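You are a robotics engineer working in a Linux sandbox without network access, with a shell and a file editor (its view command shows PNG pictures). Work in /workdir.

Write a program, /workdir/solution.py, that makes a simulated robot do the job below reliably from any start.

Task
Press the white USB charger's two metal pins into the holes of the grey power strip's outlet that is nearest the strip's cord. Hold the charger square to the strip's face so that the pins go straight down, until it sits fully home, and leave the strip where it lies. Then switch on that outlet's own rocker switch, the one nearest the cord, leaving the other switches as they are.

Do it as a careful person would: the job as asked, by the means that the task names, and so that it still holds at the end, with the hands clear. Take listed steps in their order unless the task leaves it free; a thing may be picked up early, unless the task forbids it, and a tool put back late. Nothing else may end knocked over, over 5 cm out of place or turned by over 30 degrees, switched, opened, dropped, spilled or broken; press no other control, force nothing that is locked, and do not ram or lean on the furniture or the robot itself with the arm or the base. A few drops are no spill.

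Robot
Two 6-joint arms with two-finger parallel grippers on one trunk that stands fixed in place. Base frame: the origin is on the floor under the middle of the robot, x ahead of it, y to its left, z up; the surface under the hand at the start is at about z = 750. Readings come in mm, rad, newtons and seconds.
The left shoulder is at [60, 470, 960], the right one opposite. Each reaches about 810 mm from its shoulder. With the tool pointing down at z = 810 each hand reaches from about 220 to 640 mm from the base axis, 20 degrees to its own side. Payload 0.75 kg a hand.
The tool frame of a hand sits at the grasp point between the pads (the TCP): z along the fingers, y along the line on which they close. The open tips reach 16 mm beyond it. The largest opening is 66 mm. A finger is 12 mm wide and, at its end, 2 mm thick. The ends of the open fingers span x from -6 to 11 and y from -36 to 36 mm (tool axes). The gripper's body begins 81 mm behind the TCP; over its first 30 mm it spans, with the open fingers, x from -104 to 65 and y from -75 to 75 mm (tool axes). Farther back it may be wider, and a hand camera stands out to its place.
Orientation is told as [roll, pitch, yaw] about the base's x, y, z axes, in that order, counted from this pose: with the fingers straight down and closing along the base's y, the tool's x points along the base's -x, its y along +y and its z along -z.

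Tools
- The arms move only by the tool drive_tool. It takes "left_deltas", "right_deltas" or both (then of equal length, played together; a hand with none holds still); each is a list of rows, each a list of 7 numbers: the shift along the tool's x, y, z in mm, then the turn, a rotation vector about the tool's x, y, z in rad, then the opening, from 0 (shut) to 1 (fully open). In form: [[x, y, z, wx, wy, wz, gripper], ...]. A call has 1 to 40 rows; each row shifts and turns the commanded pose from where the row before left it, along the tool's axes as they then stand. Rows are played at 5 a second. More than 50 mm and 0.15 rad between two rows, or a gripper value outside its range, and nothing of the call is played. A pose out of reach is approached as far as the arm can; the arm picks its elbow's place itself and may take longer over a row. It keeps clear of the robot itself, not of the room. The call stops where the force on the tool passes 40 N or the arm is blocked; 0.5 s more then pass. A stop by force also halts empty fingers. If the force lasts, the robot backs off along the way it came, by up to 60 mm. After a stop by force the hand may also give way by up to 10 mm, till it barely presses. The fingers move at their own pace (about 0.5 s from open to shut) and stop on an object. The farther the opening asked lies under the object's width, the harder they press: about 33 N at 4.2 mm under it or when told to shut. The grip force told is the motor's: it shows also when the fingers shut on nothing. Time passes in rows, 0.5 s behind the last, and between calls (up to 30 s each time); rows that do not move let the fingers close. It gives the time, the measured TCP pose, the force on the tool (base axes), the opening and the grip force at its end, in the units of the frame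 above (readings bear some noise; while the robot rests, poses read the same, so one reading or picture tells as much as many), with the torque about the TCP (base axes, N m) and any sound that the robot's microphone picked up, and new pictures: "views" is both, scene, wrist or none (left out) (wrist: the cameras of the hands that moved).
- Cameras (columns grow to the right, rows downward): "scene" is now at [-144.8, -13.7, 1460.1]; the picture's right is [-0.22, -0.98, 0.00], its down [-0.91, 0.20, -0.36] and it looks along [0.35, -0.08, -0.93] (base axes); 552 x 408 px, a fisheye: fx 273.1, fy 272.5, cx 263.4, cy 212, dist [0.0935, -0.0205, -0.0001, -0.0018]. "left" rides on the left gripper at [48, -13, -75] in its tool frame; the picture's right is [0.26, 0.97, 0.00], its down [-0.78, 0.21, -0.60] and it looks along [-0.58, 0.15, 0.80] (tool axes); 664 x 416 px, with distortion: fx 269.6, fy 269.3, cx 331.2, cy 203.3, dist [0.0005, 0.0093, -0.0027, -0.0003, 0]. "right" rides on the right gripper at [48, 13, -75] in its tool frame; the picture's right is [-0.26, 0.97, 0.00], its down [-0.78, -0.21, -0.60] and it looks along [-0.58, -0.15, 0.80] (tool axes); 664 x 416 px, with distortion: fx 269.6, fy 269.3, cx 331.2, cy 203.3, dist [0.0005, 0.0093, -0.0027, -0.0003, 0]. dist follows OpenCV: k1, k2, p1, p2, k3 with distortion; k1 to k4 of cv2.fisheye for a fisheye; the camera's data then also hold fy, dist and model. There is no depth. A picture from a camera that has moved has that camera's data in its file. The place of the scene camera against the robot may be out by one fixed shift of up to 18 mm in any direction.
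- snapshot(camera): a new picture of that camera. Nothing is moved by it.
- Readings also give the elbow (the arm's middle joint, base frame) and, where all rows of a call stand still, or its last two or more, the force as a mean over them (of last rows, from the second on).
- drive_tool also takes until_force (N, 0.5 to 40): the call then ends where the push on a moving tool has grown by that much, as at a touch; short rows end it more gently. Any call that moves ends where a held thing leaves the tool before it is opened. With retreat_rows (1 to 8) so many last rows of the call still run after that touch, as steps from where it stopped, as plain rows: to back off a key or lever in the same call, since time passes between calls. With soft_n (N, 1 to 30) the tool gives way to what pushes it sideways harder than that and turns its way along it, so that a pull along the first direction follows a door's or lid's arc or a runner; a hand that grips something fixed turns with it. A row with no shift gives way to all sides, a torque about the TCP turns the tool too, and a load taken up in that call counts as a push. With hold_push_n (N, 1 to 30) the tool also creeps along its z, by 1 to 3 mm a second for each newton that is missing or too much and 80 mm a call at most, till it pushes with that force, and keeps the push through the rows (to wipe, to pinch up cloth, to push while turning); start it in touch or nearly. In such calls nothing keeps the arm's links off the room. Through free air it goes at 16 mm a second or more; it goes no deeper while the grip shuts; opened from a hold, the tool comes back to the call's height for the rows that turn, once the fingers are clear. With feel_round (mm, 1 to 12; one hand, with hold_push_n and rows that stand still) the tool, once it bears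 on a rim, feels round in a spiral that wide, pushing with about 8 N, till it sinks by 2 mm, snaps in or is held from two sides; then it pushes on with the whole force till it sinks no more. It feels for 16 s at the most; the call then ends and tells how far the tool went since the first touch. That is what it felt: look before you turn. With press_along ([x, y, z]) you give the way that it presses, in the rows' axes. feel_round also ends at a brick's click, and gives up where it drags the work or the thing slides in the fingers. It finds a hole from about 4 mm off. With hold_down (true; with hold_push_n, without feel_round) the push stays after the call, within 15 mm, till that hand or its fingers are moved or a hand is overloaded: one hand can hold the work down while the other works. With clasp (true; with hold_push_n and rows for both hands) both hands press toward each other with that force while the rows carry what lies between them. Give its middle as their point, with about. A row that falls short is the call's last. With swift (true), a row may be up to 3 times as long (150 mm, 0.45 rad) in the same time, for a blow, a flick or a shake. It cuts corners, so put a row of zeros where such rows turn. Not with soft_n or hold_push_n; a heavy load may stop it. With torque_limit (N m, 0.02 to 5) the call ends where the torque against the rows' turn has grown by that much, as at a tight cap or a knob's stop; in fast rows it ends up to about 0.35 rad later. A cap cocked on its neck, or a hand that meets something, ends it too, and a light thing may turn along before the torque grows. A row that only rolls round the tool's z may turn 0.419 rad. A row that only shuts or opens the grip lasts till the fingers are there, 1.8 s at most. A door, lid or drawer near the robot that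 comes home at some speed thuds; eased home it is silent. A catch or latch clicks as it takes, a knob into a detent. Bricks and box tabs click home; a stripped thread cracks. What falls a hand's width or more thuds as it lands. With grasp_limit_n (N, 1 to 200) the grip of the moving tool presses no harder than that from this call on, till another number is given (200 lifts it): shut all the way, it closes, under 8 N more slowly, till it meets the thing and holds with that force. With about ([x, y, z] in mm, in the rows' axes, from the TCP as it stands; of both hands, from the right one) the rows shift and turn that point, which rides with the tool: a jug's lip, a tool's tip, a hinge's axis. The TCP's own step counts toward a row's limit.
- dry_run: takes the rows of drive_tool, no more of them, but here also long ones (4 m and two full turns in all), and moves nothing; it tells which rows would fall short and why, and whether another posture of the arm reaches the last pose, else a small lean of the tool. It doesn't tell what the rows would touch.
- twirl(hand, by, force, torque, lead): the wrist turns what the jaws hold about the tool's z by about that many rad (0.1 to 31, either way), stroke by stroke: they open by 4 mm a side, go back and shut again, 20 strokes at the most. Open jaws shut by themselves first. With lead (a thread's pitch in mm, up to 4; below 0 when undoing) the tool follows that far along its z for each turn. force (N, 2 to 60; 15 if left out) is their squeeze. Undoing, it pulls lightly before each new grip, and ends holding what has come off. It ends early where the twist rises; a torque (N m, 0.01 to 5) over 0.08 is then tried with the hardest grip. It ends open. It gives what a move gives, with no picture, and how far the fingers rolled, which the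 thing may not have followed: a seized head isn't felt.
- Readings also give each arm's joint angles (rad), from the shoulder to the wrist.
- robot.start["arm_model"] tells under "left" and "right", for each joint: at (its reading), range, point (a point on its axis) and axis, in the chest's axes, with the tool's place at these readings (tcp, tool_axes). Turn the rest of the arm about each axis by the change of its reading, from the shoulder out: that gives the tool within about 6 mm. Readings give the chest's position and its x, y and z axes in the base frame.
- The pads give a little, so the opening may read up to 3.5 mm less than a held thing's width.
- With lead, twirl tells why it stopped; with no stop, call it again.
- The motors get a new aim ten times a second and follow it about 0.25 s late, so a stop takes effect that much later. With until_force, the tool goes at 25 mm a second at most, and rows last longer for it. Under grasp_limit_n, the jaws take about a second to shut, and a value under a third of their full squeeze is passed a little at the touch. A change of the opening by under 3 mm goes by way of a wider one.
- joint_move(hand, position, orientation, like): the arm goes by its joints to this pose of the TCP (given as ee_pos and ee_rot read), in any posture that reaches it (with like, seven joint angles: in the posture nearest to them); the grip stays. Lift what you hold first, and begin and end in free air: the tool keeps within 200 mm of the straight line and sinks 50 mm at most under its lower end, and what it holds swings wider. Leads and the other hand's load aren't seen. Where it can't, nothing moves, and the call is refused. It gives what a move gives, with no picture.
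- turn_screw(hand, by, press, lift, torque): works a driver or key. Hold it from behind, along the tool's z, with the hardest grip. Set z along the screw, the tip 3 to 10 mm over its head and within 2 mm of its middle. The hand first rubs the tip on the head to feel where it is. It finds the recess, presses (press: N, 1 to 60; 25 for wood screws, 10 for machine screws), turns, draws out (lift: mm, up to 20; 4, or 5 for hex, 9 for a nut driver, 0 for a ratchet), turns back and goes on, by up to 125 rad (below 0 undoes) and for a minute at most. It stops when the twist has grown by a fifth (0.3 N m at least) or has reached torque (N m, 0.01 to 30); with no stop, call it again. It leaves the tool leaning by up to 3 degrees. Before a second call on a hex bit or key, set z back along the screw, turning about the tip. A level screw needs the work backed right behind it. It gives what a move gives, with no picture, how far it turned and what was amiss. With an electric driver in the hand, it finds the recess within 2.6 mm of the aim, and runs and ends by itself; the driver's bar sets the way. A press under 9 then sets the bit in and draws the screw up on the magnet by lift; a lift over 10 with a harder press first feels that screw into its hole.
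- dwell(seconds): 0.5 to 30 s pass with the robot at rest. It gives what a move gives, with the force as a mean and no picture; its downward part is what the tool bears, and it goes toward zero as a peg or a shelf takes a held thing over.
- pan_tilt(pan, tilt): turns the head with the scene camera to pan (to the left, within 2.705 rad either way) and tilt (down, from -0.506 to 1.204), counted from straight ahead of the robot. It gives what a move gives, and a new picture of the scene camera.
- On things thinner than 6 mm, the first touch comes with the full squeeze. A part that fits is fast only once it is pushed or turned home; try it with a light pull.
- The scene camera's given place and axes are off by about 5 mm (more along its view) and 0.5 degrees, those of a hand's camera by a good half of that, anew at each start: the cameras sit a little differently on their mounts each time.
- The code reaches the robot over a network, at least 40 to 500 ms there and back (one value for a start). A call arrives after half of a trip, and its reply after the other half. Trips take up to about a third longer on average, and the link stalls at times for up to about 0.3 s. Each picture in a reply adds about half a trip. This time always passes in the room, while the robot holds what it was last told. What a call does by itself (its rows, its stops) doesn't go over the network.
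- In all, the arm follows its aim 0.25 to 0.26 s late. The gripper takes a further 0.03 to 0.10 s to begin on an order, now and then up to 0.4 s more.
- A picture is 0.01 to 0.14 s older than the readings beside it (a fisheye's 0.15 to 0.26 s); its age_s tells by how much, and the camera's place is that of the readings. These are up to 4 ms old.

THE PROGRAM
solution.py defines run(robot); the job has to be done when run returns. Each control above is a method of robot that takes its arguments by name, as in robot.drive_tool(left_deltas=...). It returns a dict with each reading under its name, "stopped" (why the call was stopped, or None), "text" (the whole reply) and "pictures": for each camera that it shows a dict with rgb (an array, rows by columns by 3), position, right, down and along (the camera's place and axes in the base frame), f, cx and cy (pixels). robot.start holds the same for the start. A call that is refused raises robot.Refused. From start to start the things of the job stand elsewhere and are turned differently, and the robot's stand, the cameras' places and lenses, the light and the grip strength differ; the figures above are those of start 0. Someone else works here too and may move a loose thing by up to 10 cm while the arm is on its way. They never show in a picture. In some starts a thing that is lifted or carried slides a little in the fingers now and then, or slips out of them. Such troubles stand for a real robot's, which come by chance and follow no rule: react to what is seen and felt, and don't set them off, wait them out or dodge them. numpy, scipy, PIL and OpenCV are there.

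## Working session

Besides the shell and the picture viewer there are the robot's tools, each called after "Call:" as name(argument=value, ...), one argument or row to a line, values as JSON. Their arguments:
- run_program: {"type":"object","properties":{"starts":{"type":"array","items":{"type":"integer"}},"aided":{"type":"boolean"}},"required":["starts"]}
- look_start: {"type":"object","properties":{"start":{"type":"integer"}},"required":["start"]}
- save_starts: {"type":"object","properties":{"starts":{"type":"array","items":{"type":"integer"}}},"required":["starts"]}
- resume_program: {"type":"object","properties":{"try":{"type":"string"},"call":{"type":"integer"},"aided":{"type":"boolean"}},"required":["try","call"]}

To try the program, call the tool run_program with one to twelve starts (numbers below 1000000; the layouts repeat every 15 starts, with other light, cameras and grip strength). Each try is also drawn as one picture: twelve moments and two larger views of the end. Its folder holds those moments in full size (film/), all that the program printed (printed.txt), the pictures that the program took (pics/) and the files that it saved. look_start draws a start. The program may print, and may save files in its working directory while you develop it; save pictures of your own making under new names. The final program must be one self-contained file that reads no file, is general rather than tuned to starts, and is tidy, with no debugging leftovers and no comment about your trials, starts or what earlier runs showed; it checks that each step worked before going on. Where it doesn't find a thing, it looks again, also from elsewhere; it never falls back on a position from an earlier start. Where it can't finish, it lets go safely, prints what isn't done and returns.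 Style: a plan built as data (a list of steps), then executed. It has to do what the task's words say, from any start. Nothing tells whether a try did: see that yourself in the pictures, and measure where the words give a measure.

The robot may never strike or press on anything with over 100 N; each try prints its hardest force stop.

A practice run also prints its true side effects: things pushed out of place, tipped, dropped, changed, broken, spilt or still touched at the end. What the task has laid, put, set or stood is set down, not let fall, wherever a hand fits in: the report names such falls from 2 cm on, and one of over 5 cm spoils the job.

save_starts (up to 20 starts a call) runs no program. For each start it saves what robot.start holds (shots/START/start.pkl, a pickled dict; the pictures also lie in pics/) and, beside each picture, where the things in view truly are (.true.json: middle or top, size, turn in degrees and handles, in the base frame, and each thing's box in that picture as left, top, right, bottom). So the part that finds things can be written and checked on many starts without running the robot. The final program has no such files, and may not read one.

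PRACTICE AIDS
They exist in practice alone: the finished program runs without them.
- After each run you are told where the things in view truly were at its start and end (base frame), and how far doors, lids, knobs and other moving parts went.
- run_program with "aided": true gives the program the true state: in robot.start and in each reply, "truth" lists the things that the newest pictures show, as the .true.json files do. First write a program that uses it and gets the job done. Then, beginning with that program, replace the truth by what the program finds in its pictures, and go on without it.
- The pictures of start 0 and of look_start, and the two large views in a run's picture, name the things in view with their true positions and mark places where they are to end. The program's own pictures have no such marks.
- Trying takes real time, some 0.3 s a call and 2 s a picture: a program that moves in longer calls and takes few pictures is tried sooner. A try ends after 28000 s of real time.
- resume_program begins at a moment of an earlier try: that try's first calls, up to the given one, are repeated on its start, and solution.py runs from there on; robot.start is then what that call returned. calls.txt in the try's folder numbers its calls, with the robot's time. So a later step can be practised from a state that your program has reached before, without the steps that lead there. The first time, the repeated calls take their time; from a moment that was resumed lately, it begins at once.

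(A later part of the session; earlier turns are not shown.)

Call:
run_program(
  starts=[0],
  aided=true,
)

```text
start 0: the program ran to its end; ended at 45 s after 16 calls; force stops 0; side effects: none; picture: runs/002_start0/film.png
truly, at the start (base frame, mm): USB charger middle [539.0, -43.0, 769.0], turned -163.0 degrees; power strip middle [368.0, 40.0, 766.0], turned 135.0 degrees; fifth outlet switch middle [325.0, -29.0, 784.0], turned to -11.0 degrees (shut -11.0, open 11.0); sealer outlet switch middle [356.0, 2.0, 784.0], turned to 11.0 degrees (shut -11.0, open 11.0); third outlet switch middle [386.0, 32.0, 784.0], turned to -11.0 degrees (shut -11.0, open 11.0); second outlet switch middle [416.0, 63.0, 784.0], turned to 11.0 degrees (shut -11.0, open 11.0); first outlet switch middle [446.0, 94.0, 784.0], turned to 11.0 degrees (shut -11.0, open 11.0); sticky label middle [469.0, -263.0, 752.0], turned -59.0 degrees; backing paper middle [469.0, -263.0, 750.0], turned -59.0 degrees; blue marker pen middle [597.0, -238.0, 822.0], turned -57.0 degrees; mesh pen holder middle [570.0, -266.0, 796.0], turned -86.0 degrees
truly, at the end (base frame, mm): USB charger middle [539.0, -43.0, 769.0], turned -163.0 degrees; power strip middle [368.0, 40.0, 766.0], turned 135.0 degrees; fifth outlet switch middle [325.0, -29.0, 784.0], turned to -11.0 degrees (shut -11.0, open 11.0); sealer outlet switch middle [356.0, 2.0, 784.0], turned to 11.0 degrees (shut -11.0, open 11.0); third outlet switch middle [386.0, 32.0, 784.0], turned to -11.0 degrees (shut -11.0, open 11.0); blue marker pen middle [597.0, -238.0, 822.0], turned -57.0 degrees; second outlet switch middle [416.0, 63.0, 784.0], turned to 11.0 degrees (shut -11.0, open 11.0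); sticky label middle [469.0, -263.0, 752.0], turned -59.0 degrees; backing paper middle [469.0, -263.0, 750.0], turned -59.0 degrees; mesh pen holder middle [570.0, -266.0, 796.0], turned -86.0 degrees; first outlet switch middle [446.0, 94.0, 784.0], turned to 11.0 degrees (shut -11.0, open 11.0); mix label middle [585.0, 270.0, 750.0], turned -78.0 degrees; backing paper middle [585.0, 270.0, 750.0], turned -78.0 degrees; pillow biscuit middle [440.0, -484.0, 767.0], turned 23.0 degrees; pillow biscuit middle [409.0, -479.0, 755.0], turned -69.0 degrees; chocolate tart middle [453.0, -482.0, 756.0], turned -72.0 degrees
truly, parts that move: fifth outlet switch turns from -11 (shut) to 11 (open) degrees: -11 at the start, -11 to -11 on the way, -11 at the end; sealer outlet switch turns from -11 (shut) to 11 (open) degrees: 11 at the start, 11 to 11 on the way, 11 at the end; third outlet switch turns from -11 (shut) to 11 (open) degrees: -11 at the start, -11 to -11 on the way, -11 at the end; second outlet switch turns from -11 (shut) to 11 (open) degrees: 11 at the start, 11 to 11 on the way, 11 at the end; first outlet switch turns from -11 (shut) to 11 (open) degrees: 11 at the start, 11 to 11 on the way, 11 at the end
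 err [-59.2 -29.5  25.1] [-1.19  1.46 -0.4 ] F [11.8, 9.9, -2.6] None [0.757, 1.011, 0.0, 0.644, 0.003, 1.52, -1.157]
right t 19.7 err [-59.9 -30.3  22.6] [-1.2   1.49  0.29] F [-2.0, -1.4, -4.8] None [0.757, 1.005, 0.0, 0.661, 0.003, 1.508, 1.798]
right t 22.8 err [-60.2 -30.6  21.6] [-1.07  1.42  0.21] F [26.3, 24.2, -1.7] None [0.757, 1.0, 0.0, 0.675, 0.003, 1.496, 2.672]
right t 26.0 err [-60.8 -29.6  31.7] [-11.1   -7.63 -49.31] F [6.1, 5.4, 0.9] None [0.677, 1.182, 0.0, 0.272, 0.244, 1.799, 1.609]
time: 26.0
left_ee_pos: [301.2, 328.3, 1028.3]
left_ee_rot: [-0.007, 0.011, 0.002]
left_force: [3.4, -1.5, 0.6]
left_torque: [0.06, 0.0, 0.05]
left_finger_gap: 65.9
left_grasp_force: 0.1
left_joint angles: [0.522, -0.251, 0.0, 1.946, 0.012, 1.452, 0.524]
left_elbow: [45.1, 478.2, 1265.1]
right_ee_pos: [478.2, -72.6, 860.7]
right_ee_rot: [-0.119, 0.238, -0.904]
right_force: [6.1, 5.4, 0.9]
right_torque: [-0.25, 0.18, 0.05]
right_finger_gap: 65.9
right_grasp_force: 0.1
right_joint angles: [0.677, 1.182, 0.0, 0.272, 0.244, 1.799, 1.609]
right_elbow: [294.0, -282.1, 1019.0]
right hand out of reach, approached as far as the arm can: row 10 (row 10: joint 2 at its end (1 is at the shoulder); short by 2.0 mm and 0.052 rad)
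right joints allow a turn about the tool's z of: [1.396, -4.538]
chest position: [0.1, -0.2, 960.2]
chest axes: [[1.0, 0.0, 0.0], [0.0, 1.0, 0.0], [0.0, 0.0, 1.0]]
head pan, tilt: [-0.218, 1.201]
right t 27.3 err [-59.  -30.7 -18.9] [  0.2   15.02 -50.68] F [-7.4, -7.8, 1.5] None [0.677, 1.175, 0.0, 0.253, 0.237, 1.815, 1.613]
right t 28.4 err [163.  -53.2 -34.1] [ -6.25  15.12 -93.74] F [-4.3, -3.6, 2.5] None [0.695, 1.19, 0.0, 0.223, 0.237, 1.833, 1.604]
right t 30.3 err [144.1 -49.4 -45.9] [ -8.02  15.27 -93.66] F [22.8, 19.2, -3.7] None [0.719, 1.119, 0.0, 0.644, 0.234, 1.513, 1.55]
right t 32.6 err [145.7 -42.9 -30.6] [ -5.87  14.62 -93.24] F [-18.1, -11.4, 3.1] None [0.595, 1.155, 0.0, 0.637, 0.644, 1.552, 1.389]
right t 34.5 err [145.  -45.2 -21.7] [ -35.36   32.34 -155.29] F [-23.5, -16.5, 3.7] None [0.621, 1.23, 0.0, 0.461, 0.552, 1.67, 1.082]
right t 39.1 err [140.6 -46.6 -32.9] [-10.45  36.86 -92.42] F [17.6, 12.1, -1.2] None [0.625, 1.229, 0.0, 0.504, 0.548, 1.648, 3.053]
right t 41.4 err [139.3 -48.4 -39.6] [-11.67  36.97 -93.1 ] F [17.5, 11.3, -6.3] None [0.625, 0.84, 0.0, 1.318, 0.728, 0.887, 2.772]
right t 44.4 err [100.6   7.6 -15.1] [-11.37  37.25 -93.51] F [-4.7, -2.2, -6.9] None [0.559, 0.735, 0.0, 0.866, 0.55, 1.801, 2.304]
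```

```bash
cd /workdir; ls runs/002_start0 runs/002_start0/pics; tail -n +2 runs/002_start0/printed.txt | head -12; cat runs/002_start0/calls.txt | cut -c1-250 | head -8
```

```text
runs/002_start0:
calls.txt
film
film.png
log.pkl
pics
printed.txt
solution.py

runs/002_start0/pics:
000_left.json
000_left.png
000_right.json
000_right.png
000_scene.json
000_scene.png
002_right.json
002_right.png
003_right.json
003_right.png
005_right.json
005_right.png
006_right.json
006_right.png
008_right.json
008_right.png
010_right.json
010_right.png
011_right.json
011_right.png
014_right.json
014_right.png
015_right.json
015_right.png
016_right.json
016_right.png
018_right.json
018_right.png
019_right.json
019_right.png
021_right.json
021_right.png
022_right.json
022_right.png
022_scene.json
022_scene.png
left t 2.5 err [ 2.1 -2.8 -1.5] [-0.29  0.74  0.  ] F [10.7, -6.0, 4.4] None [0.525, -0.244, 0.0, 1.941, 0.01, 1.454, 0.524]
right t 4.9 err [-56.5 -28.   44.7] [ 0.17 -0.17  0.06] F [-8.2, -6.3, 0.1] None [0.756, 1.056, 0.0, 0.251, 0.0, 1.829, 0.754]
right t 6.8 err [-59.7 -30.8  20.3] [-1.49  1.6   0.25] F [11.1, 9.6, -4.0] None [0.757, 1.014, 0.0, 0.654, 0.0, 1.513, 0.752]
right t 10.1 err [-59.2 -29.6  22.5] [-1.14  1.46 -0.31] F [11.9, 11.2, -4.7] None [0.757, 1.012, 0.0, 0.649, 0.002, 1.513, -0.286]
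right t 13.2 err [-59.2 -29.5  25.1] [-1.19  1.46 -0.4 ] F [11.8, 9.9, -2.6] None [0.757, 1.011, 0.0, 0.644, 0.003, 1.52, -1.157]
right t 19.7 err [-59.9 -30.3  22.6] [-1.2   1.49  0.29] F [-2.0, -1.4, -4.8] None [0.757, 1.005, 0.0, 0.661, 0.003, 1.508, 1.798]
right t 22.8 err [-60.2 -30.6  21.6] [-1.07  1.42  0.21] F [26.3, 24.2, -1.7] None [0.757, 1.0, 0.0, 0.675, 0.003, 1.496, 2.672]
right t 26.0 err [-60.8 -29.6  31.7] [-11.1   -7.63 -49.31] F [6.1, 5.4, 0.9] None [0.677, 1.182, 0.0, 0.272, 0.244, 1.799, 1.609]
time: 26.0
left_ee_pos: [301.2, 328.3, 1028.3]
left_ee_rot: [-0.007, 0.011, 0.002]
left_force: [3.4, -1.5, 0.6]
1 2.5 s drive_tool
2 4.9 s drive_tool
3 6.8 s drive_tool
4 10.1 s drive_tool
5 13.2 s drive_tool
6 19.7 s drive_tool
7 22.8 s drive_tool
8 26.0 s drive_tool
```

```bash
cd /workdir; cat > dev/mont.py <<'EOF'
import sys
from PIL import Image, ImageDraw
def mont(files,out,cols=3,scale=1.0,crop=None):
    ims=[Image.open(f).convert('RGB') for f in files]
    if crop: ims=[i.crop(crop) for i in ims]
    ims=[i.resize((int(i.width*scale),int(i.height*scale)),Image.BICUBIC) for i in ims]
    w=max(i.width for i in ims);h=max(i.height for i in ims)
    W=Image.new('RGB',(w*min(cols,len(ims)),h*((len(ims)+cols-1)//cols)))
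    for k,(i,f) in enumerate(zip(ims,files)):
        ImageDraw.Draw(i).text((3,3),'/'.join(f.split('/')[-3:]).replace('pics/',''),fill=(255,255,0))
        W.paste(i,((k%cols)*w,(k//cols)*h))
    W.save(out)
if __name__=='__main__':
    mont(sys.argv[4:],sys.argv[1],int(sys.argv[2]),float(sys.argv[3]))
EOF
cd runs/002_start0/pics; python3 /workdir/dev/mont.py /workdir/pics/a.png 2 1 003_right.png 005_right.png 006_right.png 008_right.png 010_right.png 011_right.png
```

```text
(no output)
```

View /workdir/pics/a.png

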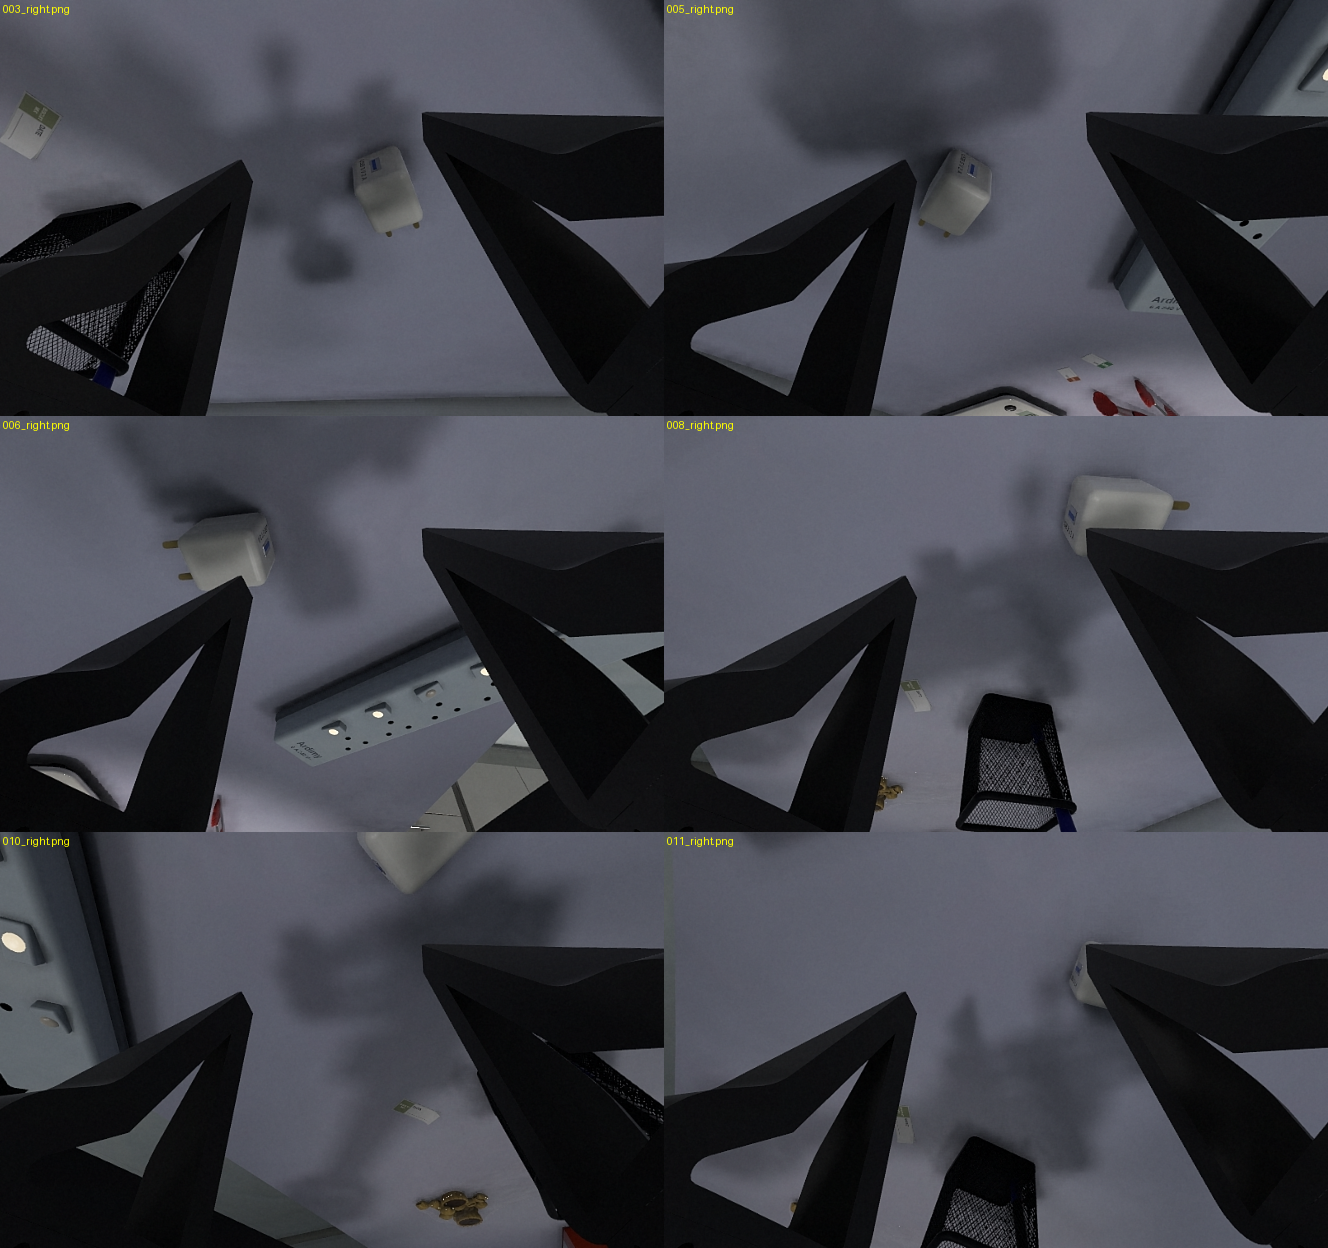

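```bash
cd /workdir; python3 - <<'EOF'
from PIL import Image
import numpy as np
P='runs/002_start0/pics/'
items=[('003',385,190),('005',290,190),('006',215,135),('008',460,100)]
W=Image.new('RGB',(1400,1120))
for k,(n,x,y) in enumerate(items):
    im=Image.open(P+n+'_right.png').convert('RGB').crop((x-70,y-56,x+70,y+56)).resize((700,560),Image.BICUBIC)
    im=Image.fromarray(np.clip(np.array(im)*1.5,0,255).astype('uint8'))
    W.paste(im,((k%2)*700,(k//2)*560))
W.save('pics/a.png')
EOF
cd runs/002_start0/pics; python3 /workdir/dev/mont.py /workdir/pics/b.png 2 1 014_right.png 015_right.png 016_right.png 018_right.png 019_right.png 021_right.png
```

```text
(no output)
```

View /workdir/pics/a.png

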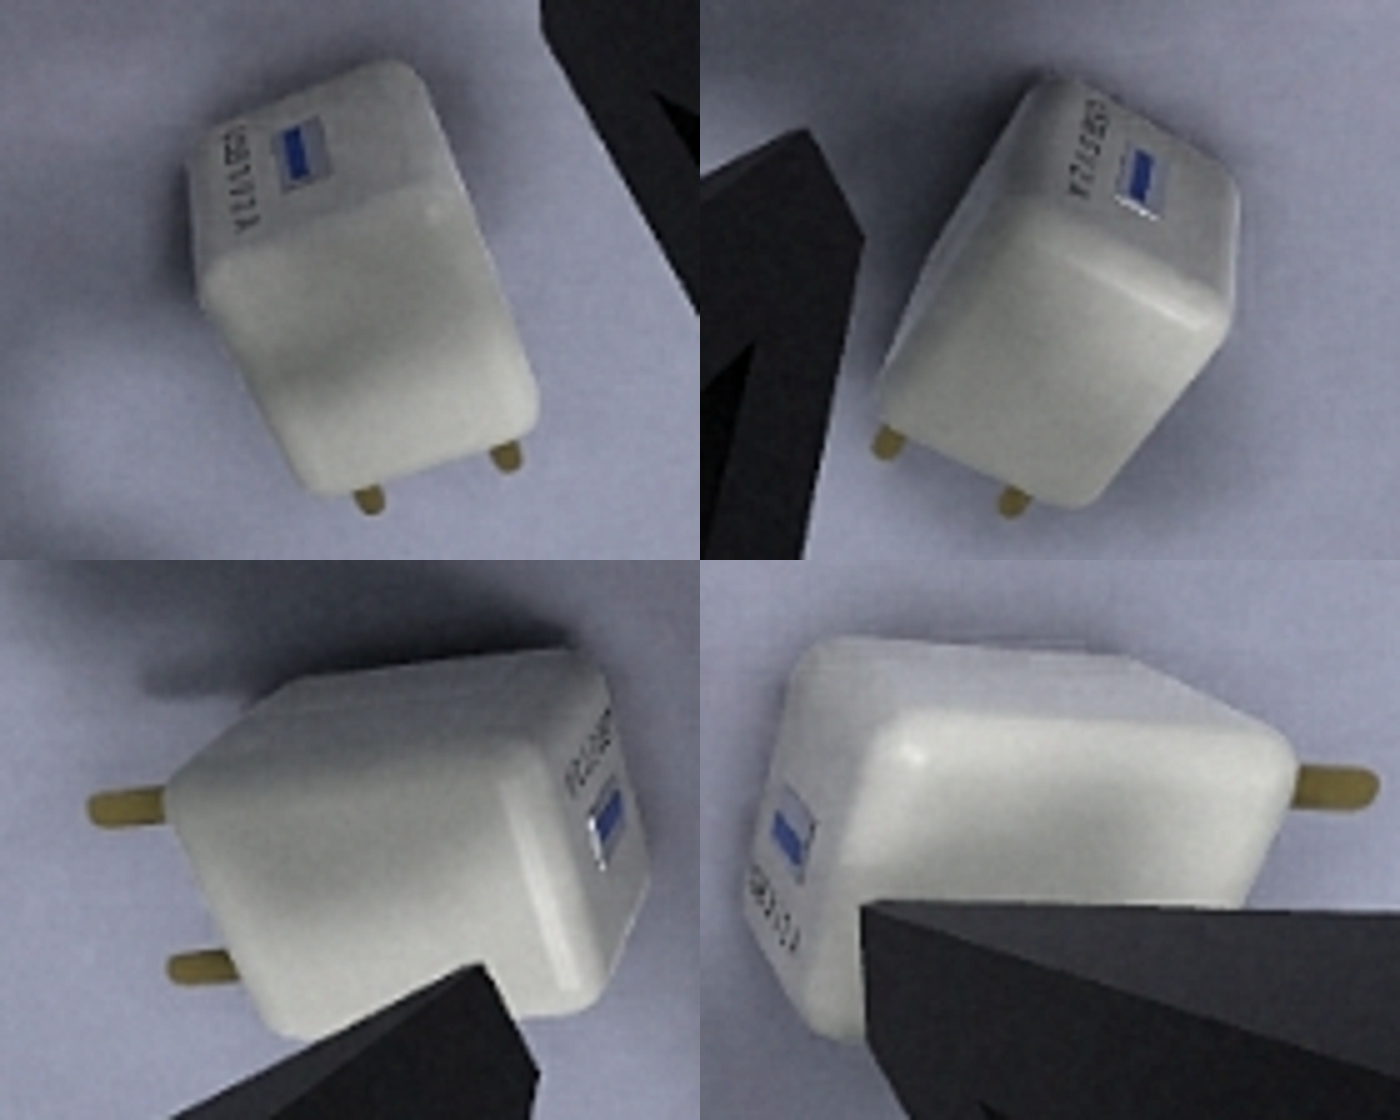

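```bash
cd /workdir; cat > dev/kin.py <<'EOF'
import numpy as np, pickle
from scipy.spatial.transform import Rotation as Rot
R0=np.diag([-1.,1,-1])
def Rof(rpy): return Rot.from_euler('xyz',rpy).as_matrix()@R0
def rv(v): return Rot.from_rotvec(v).as_matrix()
def vr(R): return Rot.from_matrix(R).as_rotvec()
def Rz(a): c,s=np.cos(a),np.sin(a); return np.array([[c,-s,0],[s,c,0],[0,0,1.]])
def Ry(a): c,s=np.cos(a),np.sin(a); return np.array([[c,0,s],[0,1.,0],[-s,0,c]])
def Rx(a): c,s=np.cos(a),np.sin(a); return np.array([[1.,0,0],[0,c,-s],[0,s,c]])
def unit(v): v=np.asarray(v,float); return v/np.linalg.norm(v)
SIGN={'left':-1,'right':1}
L1,A1,L2,L3=np.hypot(300,60),np.arctan2(60,300),300.,199.8
LO=np.array([-3.054,-1.815,0.035,-3.054,-1.8326,-3.054]);HI=np.array([3.054,1.2217,3.107,3.054,2.199,3.054])
def fk(h,q):
    s=SIGN[h];p=np.array([60,-470.*s,960.2]);R=Rz(s*q[0])
    p=p+R@Ry(q[1]+A1)@[0,0,L1];R=R@Ry(q[1]+q[2]);p=p+R[:,2]*L2
    R=R@Rz(s*q[3])@Ry(q[4])@Rz(s*q[5]);return p+R[:,2]*L3,R
def ik(h,p,R):
    s=SIGN[h];w=np.asarray(p)-R[:,2]*L3-[60,-470.*s,960.2]
    a=np.arctan2(w[1],w[0]);r=np.hypot(w[0],w[1]);d=np.linalg.norm(w)
    c=(d*d-L1*L1-L2*L2)/(2*L1*L2)
    if c>1: return None
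    e=np.arccos(c);up=np.arctan2(r,w[2])-np.arctan2(L2*np.sin(e),L1+L2*np.cos(e))
    q2=up-A1;q3=e+A1
    M=(Rz(a)@Ry(q2+q3)).T@R
    q5=np.arccos(np.clip(M[2,2],-1,1));q4=np.arctan2(M[1,2],M[0,2]);q6=np.arctan2(M[2,1],-M[2,0])
    return np.array([s*a,q2,q3,s*q4,q5,s*q6])
def margin(h,p,R):
    q=ik(h,p,R)
    if q is None: return -1
    return min((q-LO).min(),(HI-q).min(),q[2]-A1)
CAM={'right':(np.array([48,13,-75.]),np.array([[-.26,.97,0],[-.78,-.21,-.6],[-.58,-.15,.8]]).T),
     'left':(np.array([48,-13,-75.]),np.array([[.26,.97,0],[-.78,.21,-.6],[-.58,.15,.8]]).T)}
LOG=[]
class Arm:
    def __init__(s,robot,h):
        s.r=robot;s.h=h;s.last=robot.start
        s.p,s.R=s.meas();s.g=1.0
    def meas(s): return np.array(s.last[s.h+'_ee_pos']),Rof(s.last[s.h+'_ee_rot'])
    def q(s): return np.delete(s.last[s.h+'_joint angles'],2)
    def play(s,way,views='none',still=2,**k):
        rows=[]
        for p,R in way:
            rows.append([*(s.R.T@(p-s.p)),*vr(s.R.T@R),s.g]);s.p,s.R=p,R
        rows+=[[0]*6+[s.g]]*still
        rows=[[float(x) for x in r] for r in rows]
        for i in range(0,len(rows),40):
            s.last=s.r.drive_tool(**{s.h+'_deltas':rows[i:i+40]},views=views if i+40>=len(rows) else 'none',**k)
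        pm,Rm=s.meas()
        print(s.h,'t',s.last['time'],'p',pm,'err',np.round(pm-s.p,1),np.round(np.degrees(vr(Rm@s.R.T)),2),'F',s.last[s.h+'_force'],s.last['stopped'],s.q(),'gap',s.last[s.h+'_finger_gap'])
        LOG.append(dict(s.last,cmd=(s.h,s.p,s.R)))
        return s.last
    def line(s,p,R=None,g=None,step=35,**k):
        if g is not None: s.g=g
        if R is None: R=s.R
        p=np.array(p,float);w=vr(s.R.T@R)
        n=int(max(1,np.ceil(np.linalg.norm(p-s.p)/step),np.ceil(np.linalg.norm(w)/0.12)))
        return s.play([(s.p+(p-s.p)*t,s.R@rv(w*t)) for t in np.arange(1,n+1)/n],**k)
    def go(s,p,R,g=None,**k):
        if g is not None: s.g=g
        if margin(s.h,p,R)<0.03: print('unreachable',p,ik(s.h,p,R));return None
        q0=ik(s.h,s.p,s.R);q1=ik(s.h,p,R)
        for n in range(1,200):
            way=[fk(s.h,q0+(q1-q0)*t) for t in np.arange(0,n+1)/n]
            if all(np.linalg.norm(a[0]-b[0])<35 and np.linalg.norm(vr(a[1].T@b[1]))<.13 for a,b in zip(way,way[1:])):break
        return s.play(way[1:],**k)
    def view(s,target,az,el,dist,roll=0,off=(0,-.35),**k):
        """camera at azimuth/elevation from target; target is seen at normalised image place off"""
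        az,el=np.radians([az,el]);d=-np.array([np.cos(az)*np.cos(el),np.sin(az)*np.cos(el),np.sin(el)])
        cp,cR=CAM[s.h];cR=Rot.from_matrix(cR).as_matrix()
        v=cR@unit([*off,1])
        def fr(z,y): y=unit(y-z*(y@z));return np.c_[np.cross(y,z),y,z]
        R=rv(d*np.radians(roll))@fr(d,np.array([np.sin(az),-np.cos(az),0]))@fr(v,np.array([0,1.,0])).T
        p=np.asarray(target)-d*dist-R@cp
        print('view',np.round(p),np.round(R[:,2],2))
        return s.go(p,R,views='wrist',**k)
def Rt(yaw,tilt): return Rz(np.radians(yaw))@Ry(-np.radians(tilt))@R0
EOF
python3 - <<'EOF'
import sys; sys.path.insert(0,'/workdir/dev')
from kin import *
L=pickle.load(open('/workdir/runs/002_start0/log.pkl','rb'))
for r in L[::3]:
  for h in ['left','right']:
    q=np.delete(r[h+'_joint angles'],2);p,R=fk(h,q)
    print(h,np.round(p-r[h+'_ee_pos'],1),np.round(np.degrees(vr(R.T@Rof(r[h+'_ee_rot']))),2),np.round(ik(h,p,R)-q,3))
for r in L[1:5]:
    c=r['pictures']['right'];R=Rof(r['right_ee_rot']);print(R.T@(c['position']-r['right_ee_pos']),R.T@c['right'],R.T@c['down'],R.T@c['along'])
print(L[1]['truth'])
EOF
cat dev/kin.py > solution.py; cat >> solution.py <<'EOF'
def run(robot):
    T={t['name']:t for t in robot.start['truth']}
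    c=np.array(T['USB charger']['centre']); sw=np.array(T['fifth outlet switch']['centre'])
    R=Arm(robot,'right');L=Arm(robot,'left')
    L.go([300,330,1030],Rt(0,0))
    for az,el,d in [(-142,50,200),(-142,30,140),(-142,55,125),(-142,80,150),(-100,40,140),(-60,55,140),(-180,40,140)]:
        R.view(c,az,el,d)
    R.go(c+[0,-50,120],Rt(45,20))
    p0=R.p.copy()
    for ax in range(3):
        for d in [1,1,1,1,1,-1,-1,-1,-1,-1,-1,-1,1,1]:
            R.line(R.p+np.eye(3)[ax]*d,still=1)
    R.go([300,-330,1030],Rt(0,0))
    o=sw+[10,25,0]
    for az,el,d in [(159,60,200),(159,60,140),(69,55,140),(110,70,150),(69,35,130),(-150,55,150)]:
        L.view(o,az,el,d)
    L.go([300,330,1030],Rt(0,0))
    pickle.dump(LOG,open('log.pkl','wb'))
EOF
```

```text
left [ 0.5  0.  -0.2] [ 0.06 -0.01  0.01] [ 0.  0.  0.  0. -0.  0.]
right [ 0.3 -0.   0.1] [-0.03 -0.05 -0.  ] [-0. -0.  0. -0. -0. -0.]
left [-0.  -0.3  0.6] [-0.06 -0.01 -0.03] [ 0. -0.  0.  0.  0.  0.]
right [0.4 0.2 0.2] [-0.06 -0.03  0.06] [ 0. -0.  0. -0. -0.  0.]
left [ 0.3 -0.6  0.3] [-0.01  0.03 -0.03] [-0. -0. -0.  0.  0. -0.]
right [0.5 0.5 0.3] [ 0.06 -0.06  0.05] [-0. -0.  0. -0.  0.  0.]
left [ 0.8 -0.2  0.2] [-0.04  0.02  0.08] [ 0.  0. -0.  0.  0.  0.]
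right [-0.1  0.5 -0.1] [-0.    0.03  0.06] [ 0. -0.  0. -0. -0. -0.]
left [ 0.7 -0.2  0.4] [-0.09  0.12  0.08] [ 0.  0. -0.  0.  0.  0.]
right [ 0.3  0.2 -0. ] [ 0.09 -0.08 -0.02] [ 0.  0. -0.  0.  0.  0.]
left [ 0.7 -0.2  0.3] [ 0.02  0.01 -0.03] [ 0.  0. -0.  0.  0.  0.]
right [0.1 0.1 0.2] [-0.01 -0.08  0.06] [ 0.  0. -0. -0.  0.  0.]
[ 47.26416289  12.07166683 -74.70624985] [-0.25458043  0.96705367 -0.00113513] [-0.77707992 -0.20529135 -0.59498999] [-0.57554201 -0.15059005  0.80378209]
[ 47.44518646  12.24248972 -74.74440265] [-2.56490440e-01  9.66530000e-01  7.02619168e-04] [-0.77726023 -0.20590248 -0.59454359] [-0.5744291  -0.15305396  0.80418239]
[ 48.15697637  11.84192773 -74.75248741] [-0.25547215  0.96675072 -0.00176843] [-0.77609807 -0.20627029 -0.59596457] [-0.57647733 -0.15092248  0.80301718]
[ 49.14805961  12.10330063 -74.72468368] [-0.25600036  0.96666016 -0.00325786] [-0.77425534 -0.20701132 -0.59815613] [-0.57875561 -0.15062743  0.80149895]
[{'name': 'USB charger', 'centre': [539.0, -43.0, 769.0], 'size': [38.0, 32.0, 53.0], 'yaw': -163.0, 'tilt': 90, 'foot_top_z': [750.0, 788.0]}, {'name': 'power strip', 'centre': [368.0, 40.0, 766.0], 'size': [64.0, 312.0, 33.0], 'yaw': 135.0, 'tilt': 0, 'foot_top_z': [750.0, 783.0]}, {'name': 'fifth outlet switch', 'centre': [325.0, -29.0, 784.0], 'moves': 'turns', 'axis': [-0.71, 0.7, 0.0], 'pivot': [325.0, -29.0, 783.0], 'now': -11.0, 'shut_open': [-11.0, 11.0]}, {'name': 'third outlet switch', 'centre': [386.0, 32.0, 784.0], 'moves': 'turns', 'axis': [-0.71, 0.7, 0.0], 'pivot': [386.0, 32.0, 783.0], 'now': -11.0, 'shut_open': [-11.0, 11.0]}, {'name': 'sealer outlet switch', 'centre': [356.0, 2.0, 784.0], 'moves': 'turns', 'axis': [-0.71, 0.7, 0.0], 'pivot': [356.0, 2.0, 783.0], 'now': 11.0, 'shut_open': [-11.0, 11.0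]}, {'name': 'second outlet switch', 'centre': [416.0, 63.0, 784.0], 'moves': 'turns', 'axis': [-0.71, 0.7, 0.0], 'pivot': [416.0, 63.0, 783.0], 'now': 11.0, 'shut_open': [-11.0, 11.0]}, {'name': 'first outlet switch', 'centre': [446.0, 94.0, 784.0], 'moves': 'turns', 'axis': [-0.71, 0.7, 0.0], 'pivot': [446.0, 94.0, 783.0], 'now': 11.0, 'shut_open': [-11.0, 11.0]}, {'name': 'blue marker pen', 'centre': [597.0, -238.0, 822.0], 'size': [11.0, 10.0, 130.0], 'yaw': -57.0, 'tilt': 164, 'foot_top_z': [758.0, 887.0]}, {'name': 'mesh pen holder', 'centre': [570.0, -266.0, 796.0], 'size': [80.0, 80.0, 92.0], 'yaw': -86.0, 'tilt': 0, 'foot_top_z': [750.0, 842.0]}, {'name': 'sticky label', 'centre': [469.0, -263.0, 752.0], 'size': [45.0, 17.0, 3.0], 'yaw': -59.0, 'tilt': 0, 'foot_top_z': [750.0, 754.0]}, {'name': 'backing paper', 'centre': [469.0, -263.0, 750.0], 'size': [47.0, 19.0, 0.0], 'yaw': -59.0, 'tilt': 0, 'foot_top_z': [750.0, 750.0]}, {'name': 'mix label', 'centre': [585.0, 270.0, 750.0], 'size': [45.0, 17.0, 0.0], 'yaw': -78.0, 'tilt': 0, 'foot_top_z': [750.0, 751.0]}, {'name': 'backing paper', 'centre': [585.0, 270.0, 750.0], 'size': [47.0, 19.0, 0.0], 'yaw': -78.0, 'tilt': 0, 'foot_top_z': [750.0, 750.0]}, {'name': 'tart label', 'centre': [635.0, 285.0, 750.0], 'size': [45.0, 17.0, 0.0], 'yaw': -98.0, 'tilt': 0, 'foot_top_z': [750.0, 751.0]}, {'name': 'backing paper', 'centre': [635.0, 285.0, 750.0], 'size': [47.0, 19.0, 0.0], 'yaw': -98.0, 'tilt': 0, 'foot_top_z': [750.0, 750.0]}, {'name': 'tongs', 'centre': [600.0, 475.0, 765.0], 'size': [269.0, 45.0, 30.0], 'yaw': -84.0, 'tilt': 0, 'foot_top_z': [750.0, 780.0], 'handles': [[582.0, 506.0, 765.0]]}]
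```

Call:
run_program(
  starts=[2],
  aided=true,
)

```text
start 2: the program ran to its end; ended at 90 s after 59 calls; force stops 0; side effects: none; picture: runs/003_start2/film.png
truly, at the start (base frame, mm): USB charger middle [377.0, -33.0, 769.0], turned 38.0 degrees; power strip middle [460.0, 79.0, 766.0], turned 69.0 degrees; fifth outlet switch middle [380.0, 91.0, 784.0], turned to -11.0 degrees (shut -11.0, open 11.0); sealer outlet switch middle [420.0, 75.0, 784.0], turned to 11.0 degrees (shut -11.0, open 11.0); sticky label middle [419.0, -213.0, 752.0], turned -59.0 degrees; backing paper middle [419.0, -213.0, 750.0], turned -59.0 degrees; blue marker pen middle [547.0, -188.0, 822.0], turned -57.0 degrees; first outlet switch middle [541.0, 29.0, 784.0], turned to 11.0 degrees (shut -11.0, open 11.0); mesh pen holder middle [520.0, -216.0, 796.0], turned -86.0 degrees; blue marker cap middle [547.0, -204.0, 768.0], turned -57.0 degrees; mix label middle [535.0, 320.0, 750.0], turned -78.0 degrees; backing paper middle [535.0, 320.0, 750.0], turned -78.0 degrees
truly, at the end (base frame, mm): USB charger middle [378.0, -26.0, 769.0], turned -135.0 degrees; power strip middle [460.0, 79.0, 766.0], turned 69.0 degrees; fifth outlet switch middle [379.0, 91.0, 784.0], turned to -11.0 degrees (shut -11.0, open 11.0); pillow biscuit middle [390.0, -434.0, 767.0], turned 23.0 degrees; pillow biscuit middle [359.0, -429.0, 755.0], turned -69.0 degrees; pillow biscuit middle [377.0, -435.0, 755.0], turned 16.0 degrees; pillow biscuit middle [384.0, -456.0, 765.0], turned 32.0 degrees; chocolate tart middle [404.0, -432.0, 756.0], turned -72.0 degrees; pillow biscuit middle [382.0, -450.0, 755.0], turned 27.0 degrees; pillow biscuit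 middle [384.0, -467.0, 755.0], turned -3.0 degrees; pillow biscuit middle [404.0, -460.0, 755.0], turned 20.0 degrees; sticky label middle [419.0, -213.0, 752.0], turned -59.0 degrees; backing paper middle [419.0, -213.0, 750.0], turned -59.0 degrees; chocolate tart middle [410.0, -482.0, 766.0], turned -33.0 degrees; pillow biscuit middle [422.0, -455.0, 755.0], turned -2.0 degrees; pillow biscuit middle [437.0, -446.0, 755.0], turned -52.0 degrees
truly, parts that move: fifth outlet switch turns from -11 (shut) to 11 (open) degrees: -11 at the start, -11 to -11 on the way, -11 at the end; sealer outlet switch turns from -11 (shut) to 11 (open) degrees: 11 at the start, 11 to 11 on the way, 11 at the end; first outlet switch turns from -11 (shut) to 11 (open) degrees: 11 at the start, 11 to 11 on the way, 11 at the end; third outlet switch turns from -11 (shut) to 11 (open) degrees: -11 at the start, -11 to -11 on the way, -11 at the end; second outlet switch turns from -11 (shut) to 11 (open) degrees: 11 at the start, 11 to 11 on the way, 11 at the end
 -1.6 -9.3] [-0.66  1.05  0.02] F [3.4, 4.0, -2.7] None [ 0.897  0.394  1.672 -0.047  0.749  0.14 ] gap 66.1
right t 61.5 p [375.9 -84.3 882. ] err [-1.1 -1.3 -8. ] [-0.58  0.96  0.02] F [3.6, 3.7, -0.5] None [ 0.897  0.394  1.672 -0.047  0.749  0.14 ] gap 66.1
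right t 62.5 p [376.3 -84.1 882.8] err [-0.7 -1.1 -6.2] [-0.5   0.88  0.02] F [0.6, 2.4, -2.0] None [ 0.897  0.394  1.672 -0.047  0.747  0.14 ] gap 66.1
right t 63.4 p [376.5 -83.3 883. ] err [-0.5 -0.3 -5. ] [-0.3   0.68  0.02] F [5.9, 7.2, 0.2] None [ 0.897  0.394  1.672 -0.047  0.742  0.14 ] gap 66.1
right t 64.4 p [376.5 -83.1 883.1] err [-0.5 -0.1 -3.9] [-0.22  0.6   0.02] F [5.7, 6.4, 0.5] None [ 0.897  0.394  1.672 -0.047  0.74   0.14 ] gap 66.1
right t 65.4 p [376.5 -83.1 883.1] err [-0.5 -0.1 -4.9] [-0.22  0.6   0.02] F [4.0, 4.6, -0.4] None [ 0.897  0.394  1.672 -0.047  0.74   0.14 ] gap 66.1
right t 66.3 p [376.5 -83.1 883.1] err [-0.5 -0.1 -5.9] [-0.22  0.6   0.02] F [2.0, 3.6, -3.1] None [ 0.897  0.394  1.672 -0.047  0.74   0.14 ] gap 66.1
right t 69.1 p [ 302.7 -328.3 1026.9] err [ 2.7  1.7 -3.1] [0.4  0.4  0.51] F [11.0, 6.5, 1.4] None [ 0.522 -0.248  1.95   0.01   1.443  0.511] gap 66.1
view [359. 135. 894.] [ 0.18 -0.15 -0.97]
left t 71.7 p [357.3 136.8 897.8] err [-1.5  1.8  3.4] [-0.17  0.21  0.46] F [-8.4, 10.1, 2.3] None [ 0.86   0.264  1.799 -0.052  0.843  0.501] gap 66.1
view [387. 124. 842.] [ 0.18 -0.15 -0.97]
left t 73.1 p [384.2 125.2 843.2] err [-2.6  1.   0.8] [-0.02  0.15  0.15] F [-9.6, 9.2, 3.4] None [ 0.831  0.433  1.742 -0.051  0.735  0.469] gap 66.1
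view [400. 124. 842.] [-0.18 -0.26 -0.95]
left t 76.7 p [399.9 122.5 844.5] err [-0.1 -1.4  2.8] [-0.   -0.39  0.25] F [-13.8, 8.8, 0.4] None [ 0.668  0.576  1.499  0.365  1.063 -1.478] gap 66.1
view [396. 117. 852.] [-0.05 -0.07 -1.  ]
left t 78.9 p [396.4 118.7 849.4] err [-0.1  1.3 -2.6] [0.02 0.09 0.14] F [-9.4, 9.2, -2.2] None [ 0.771  0.576  1.447  0.098  1.107 -0.517] gap 66.1
view [404. 134. 829.] [-0.29 -0.55 -0.79]
left t 81.5 p [405.8 130.5 836. ] err [ 1.9 -3.5  7.3] [-0.49 -0.66 -0.17] F [2.4, -1.7, 6.1] None [ 0.518  0.613  1.595  0.791  1.056 -1.922] gap 66.1
view [372. 113. 850.] [ 0.3   0.09 -0.95]
left t 87.0 p [371.9 115.3 838.7] err [ -0.4   2.  -11.2] [1.21 0.82 0.21] F [9.9, -14.7, -4.3] None [ 0.977  0.525  1.614 -0.377  0.965  1.677] gap 66.1
left t 90.0 p [ 302.6  327.7 1025.4] err [ 2.6 -2.3 -4.6] [-0.11  0.17  0.11] F [10.9, -7.0, 1.8] None [ 0.529 -0.246  1.951  0.003  1.44   0.529] gap 66.1
```

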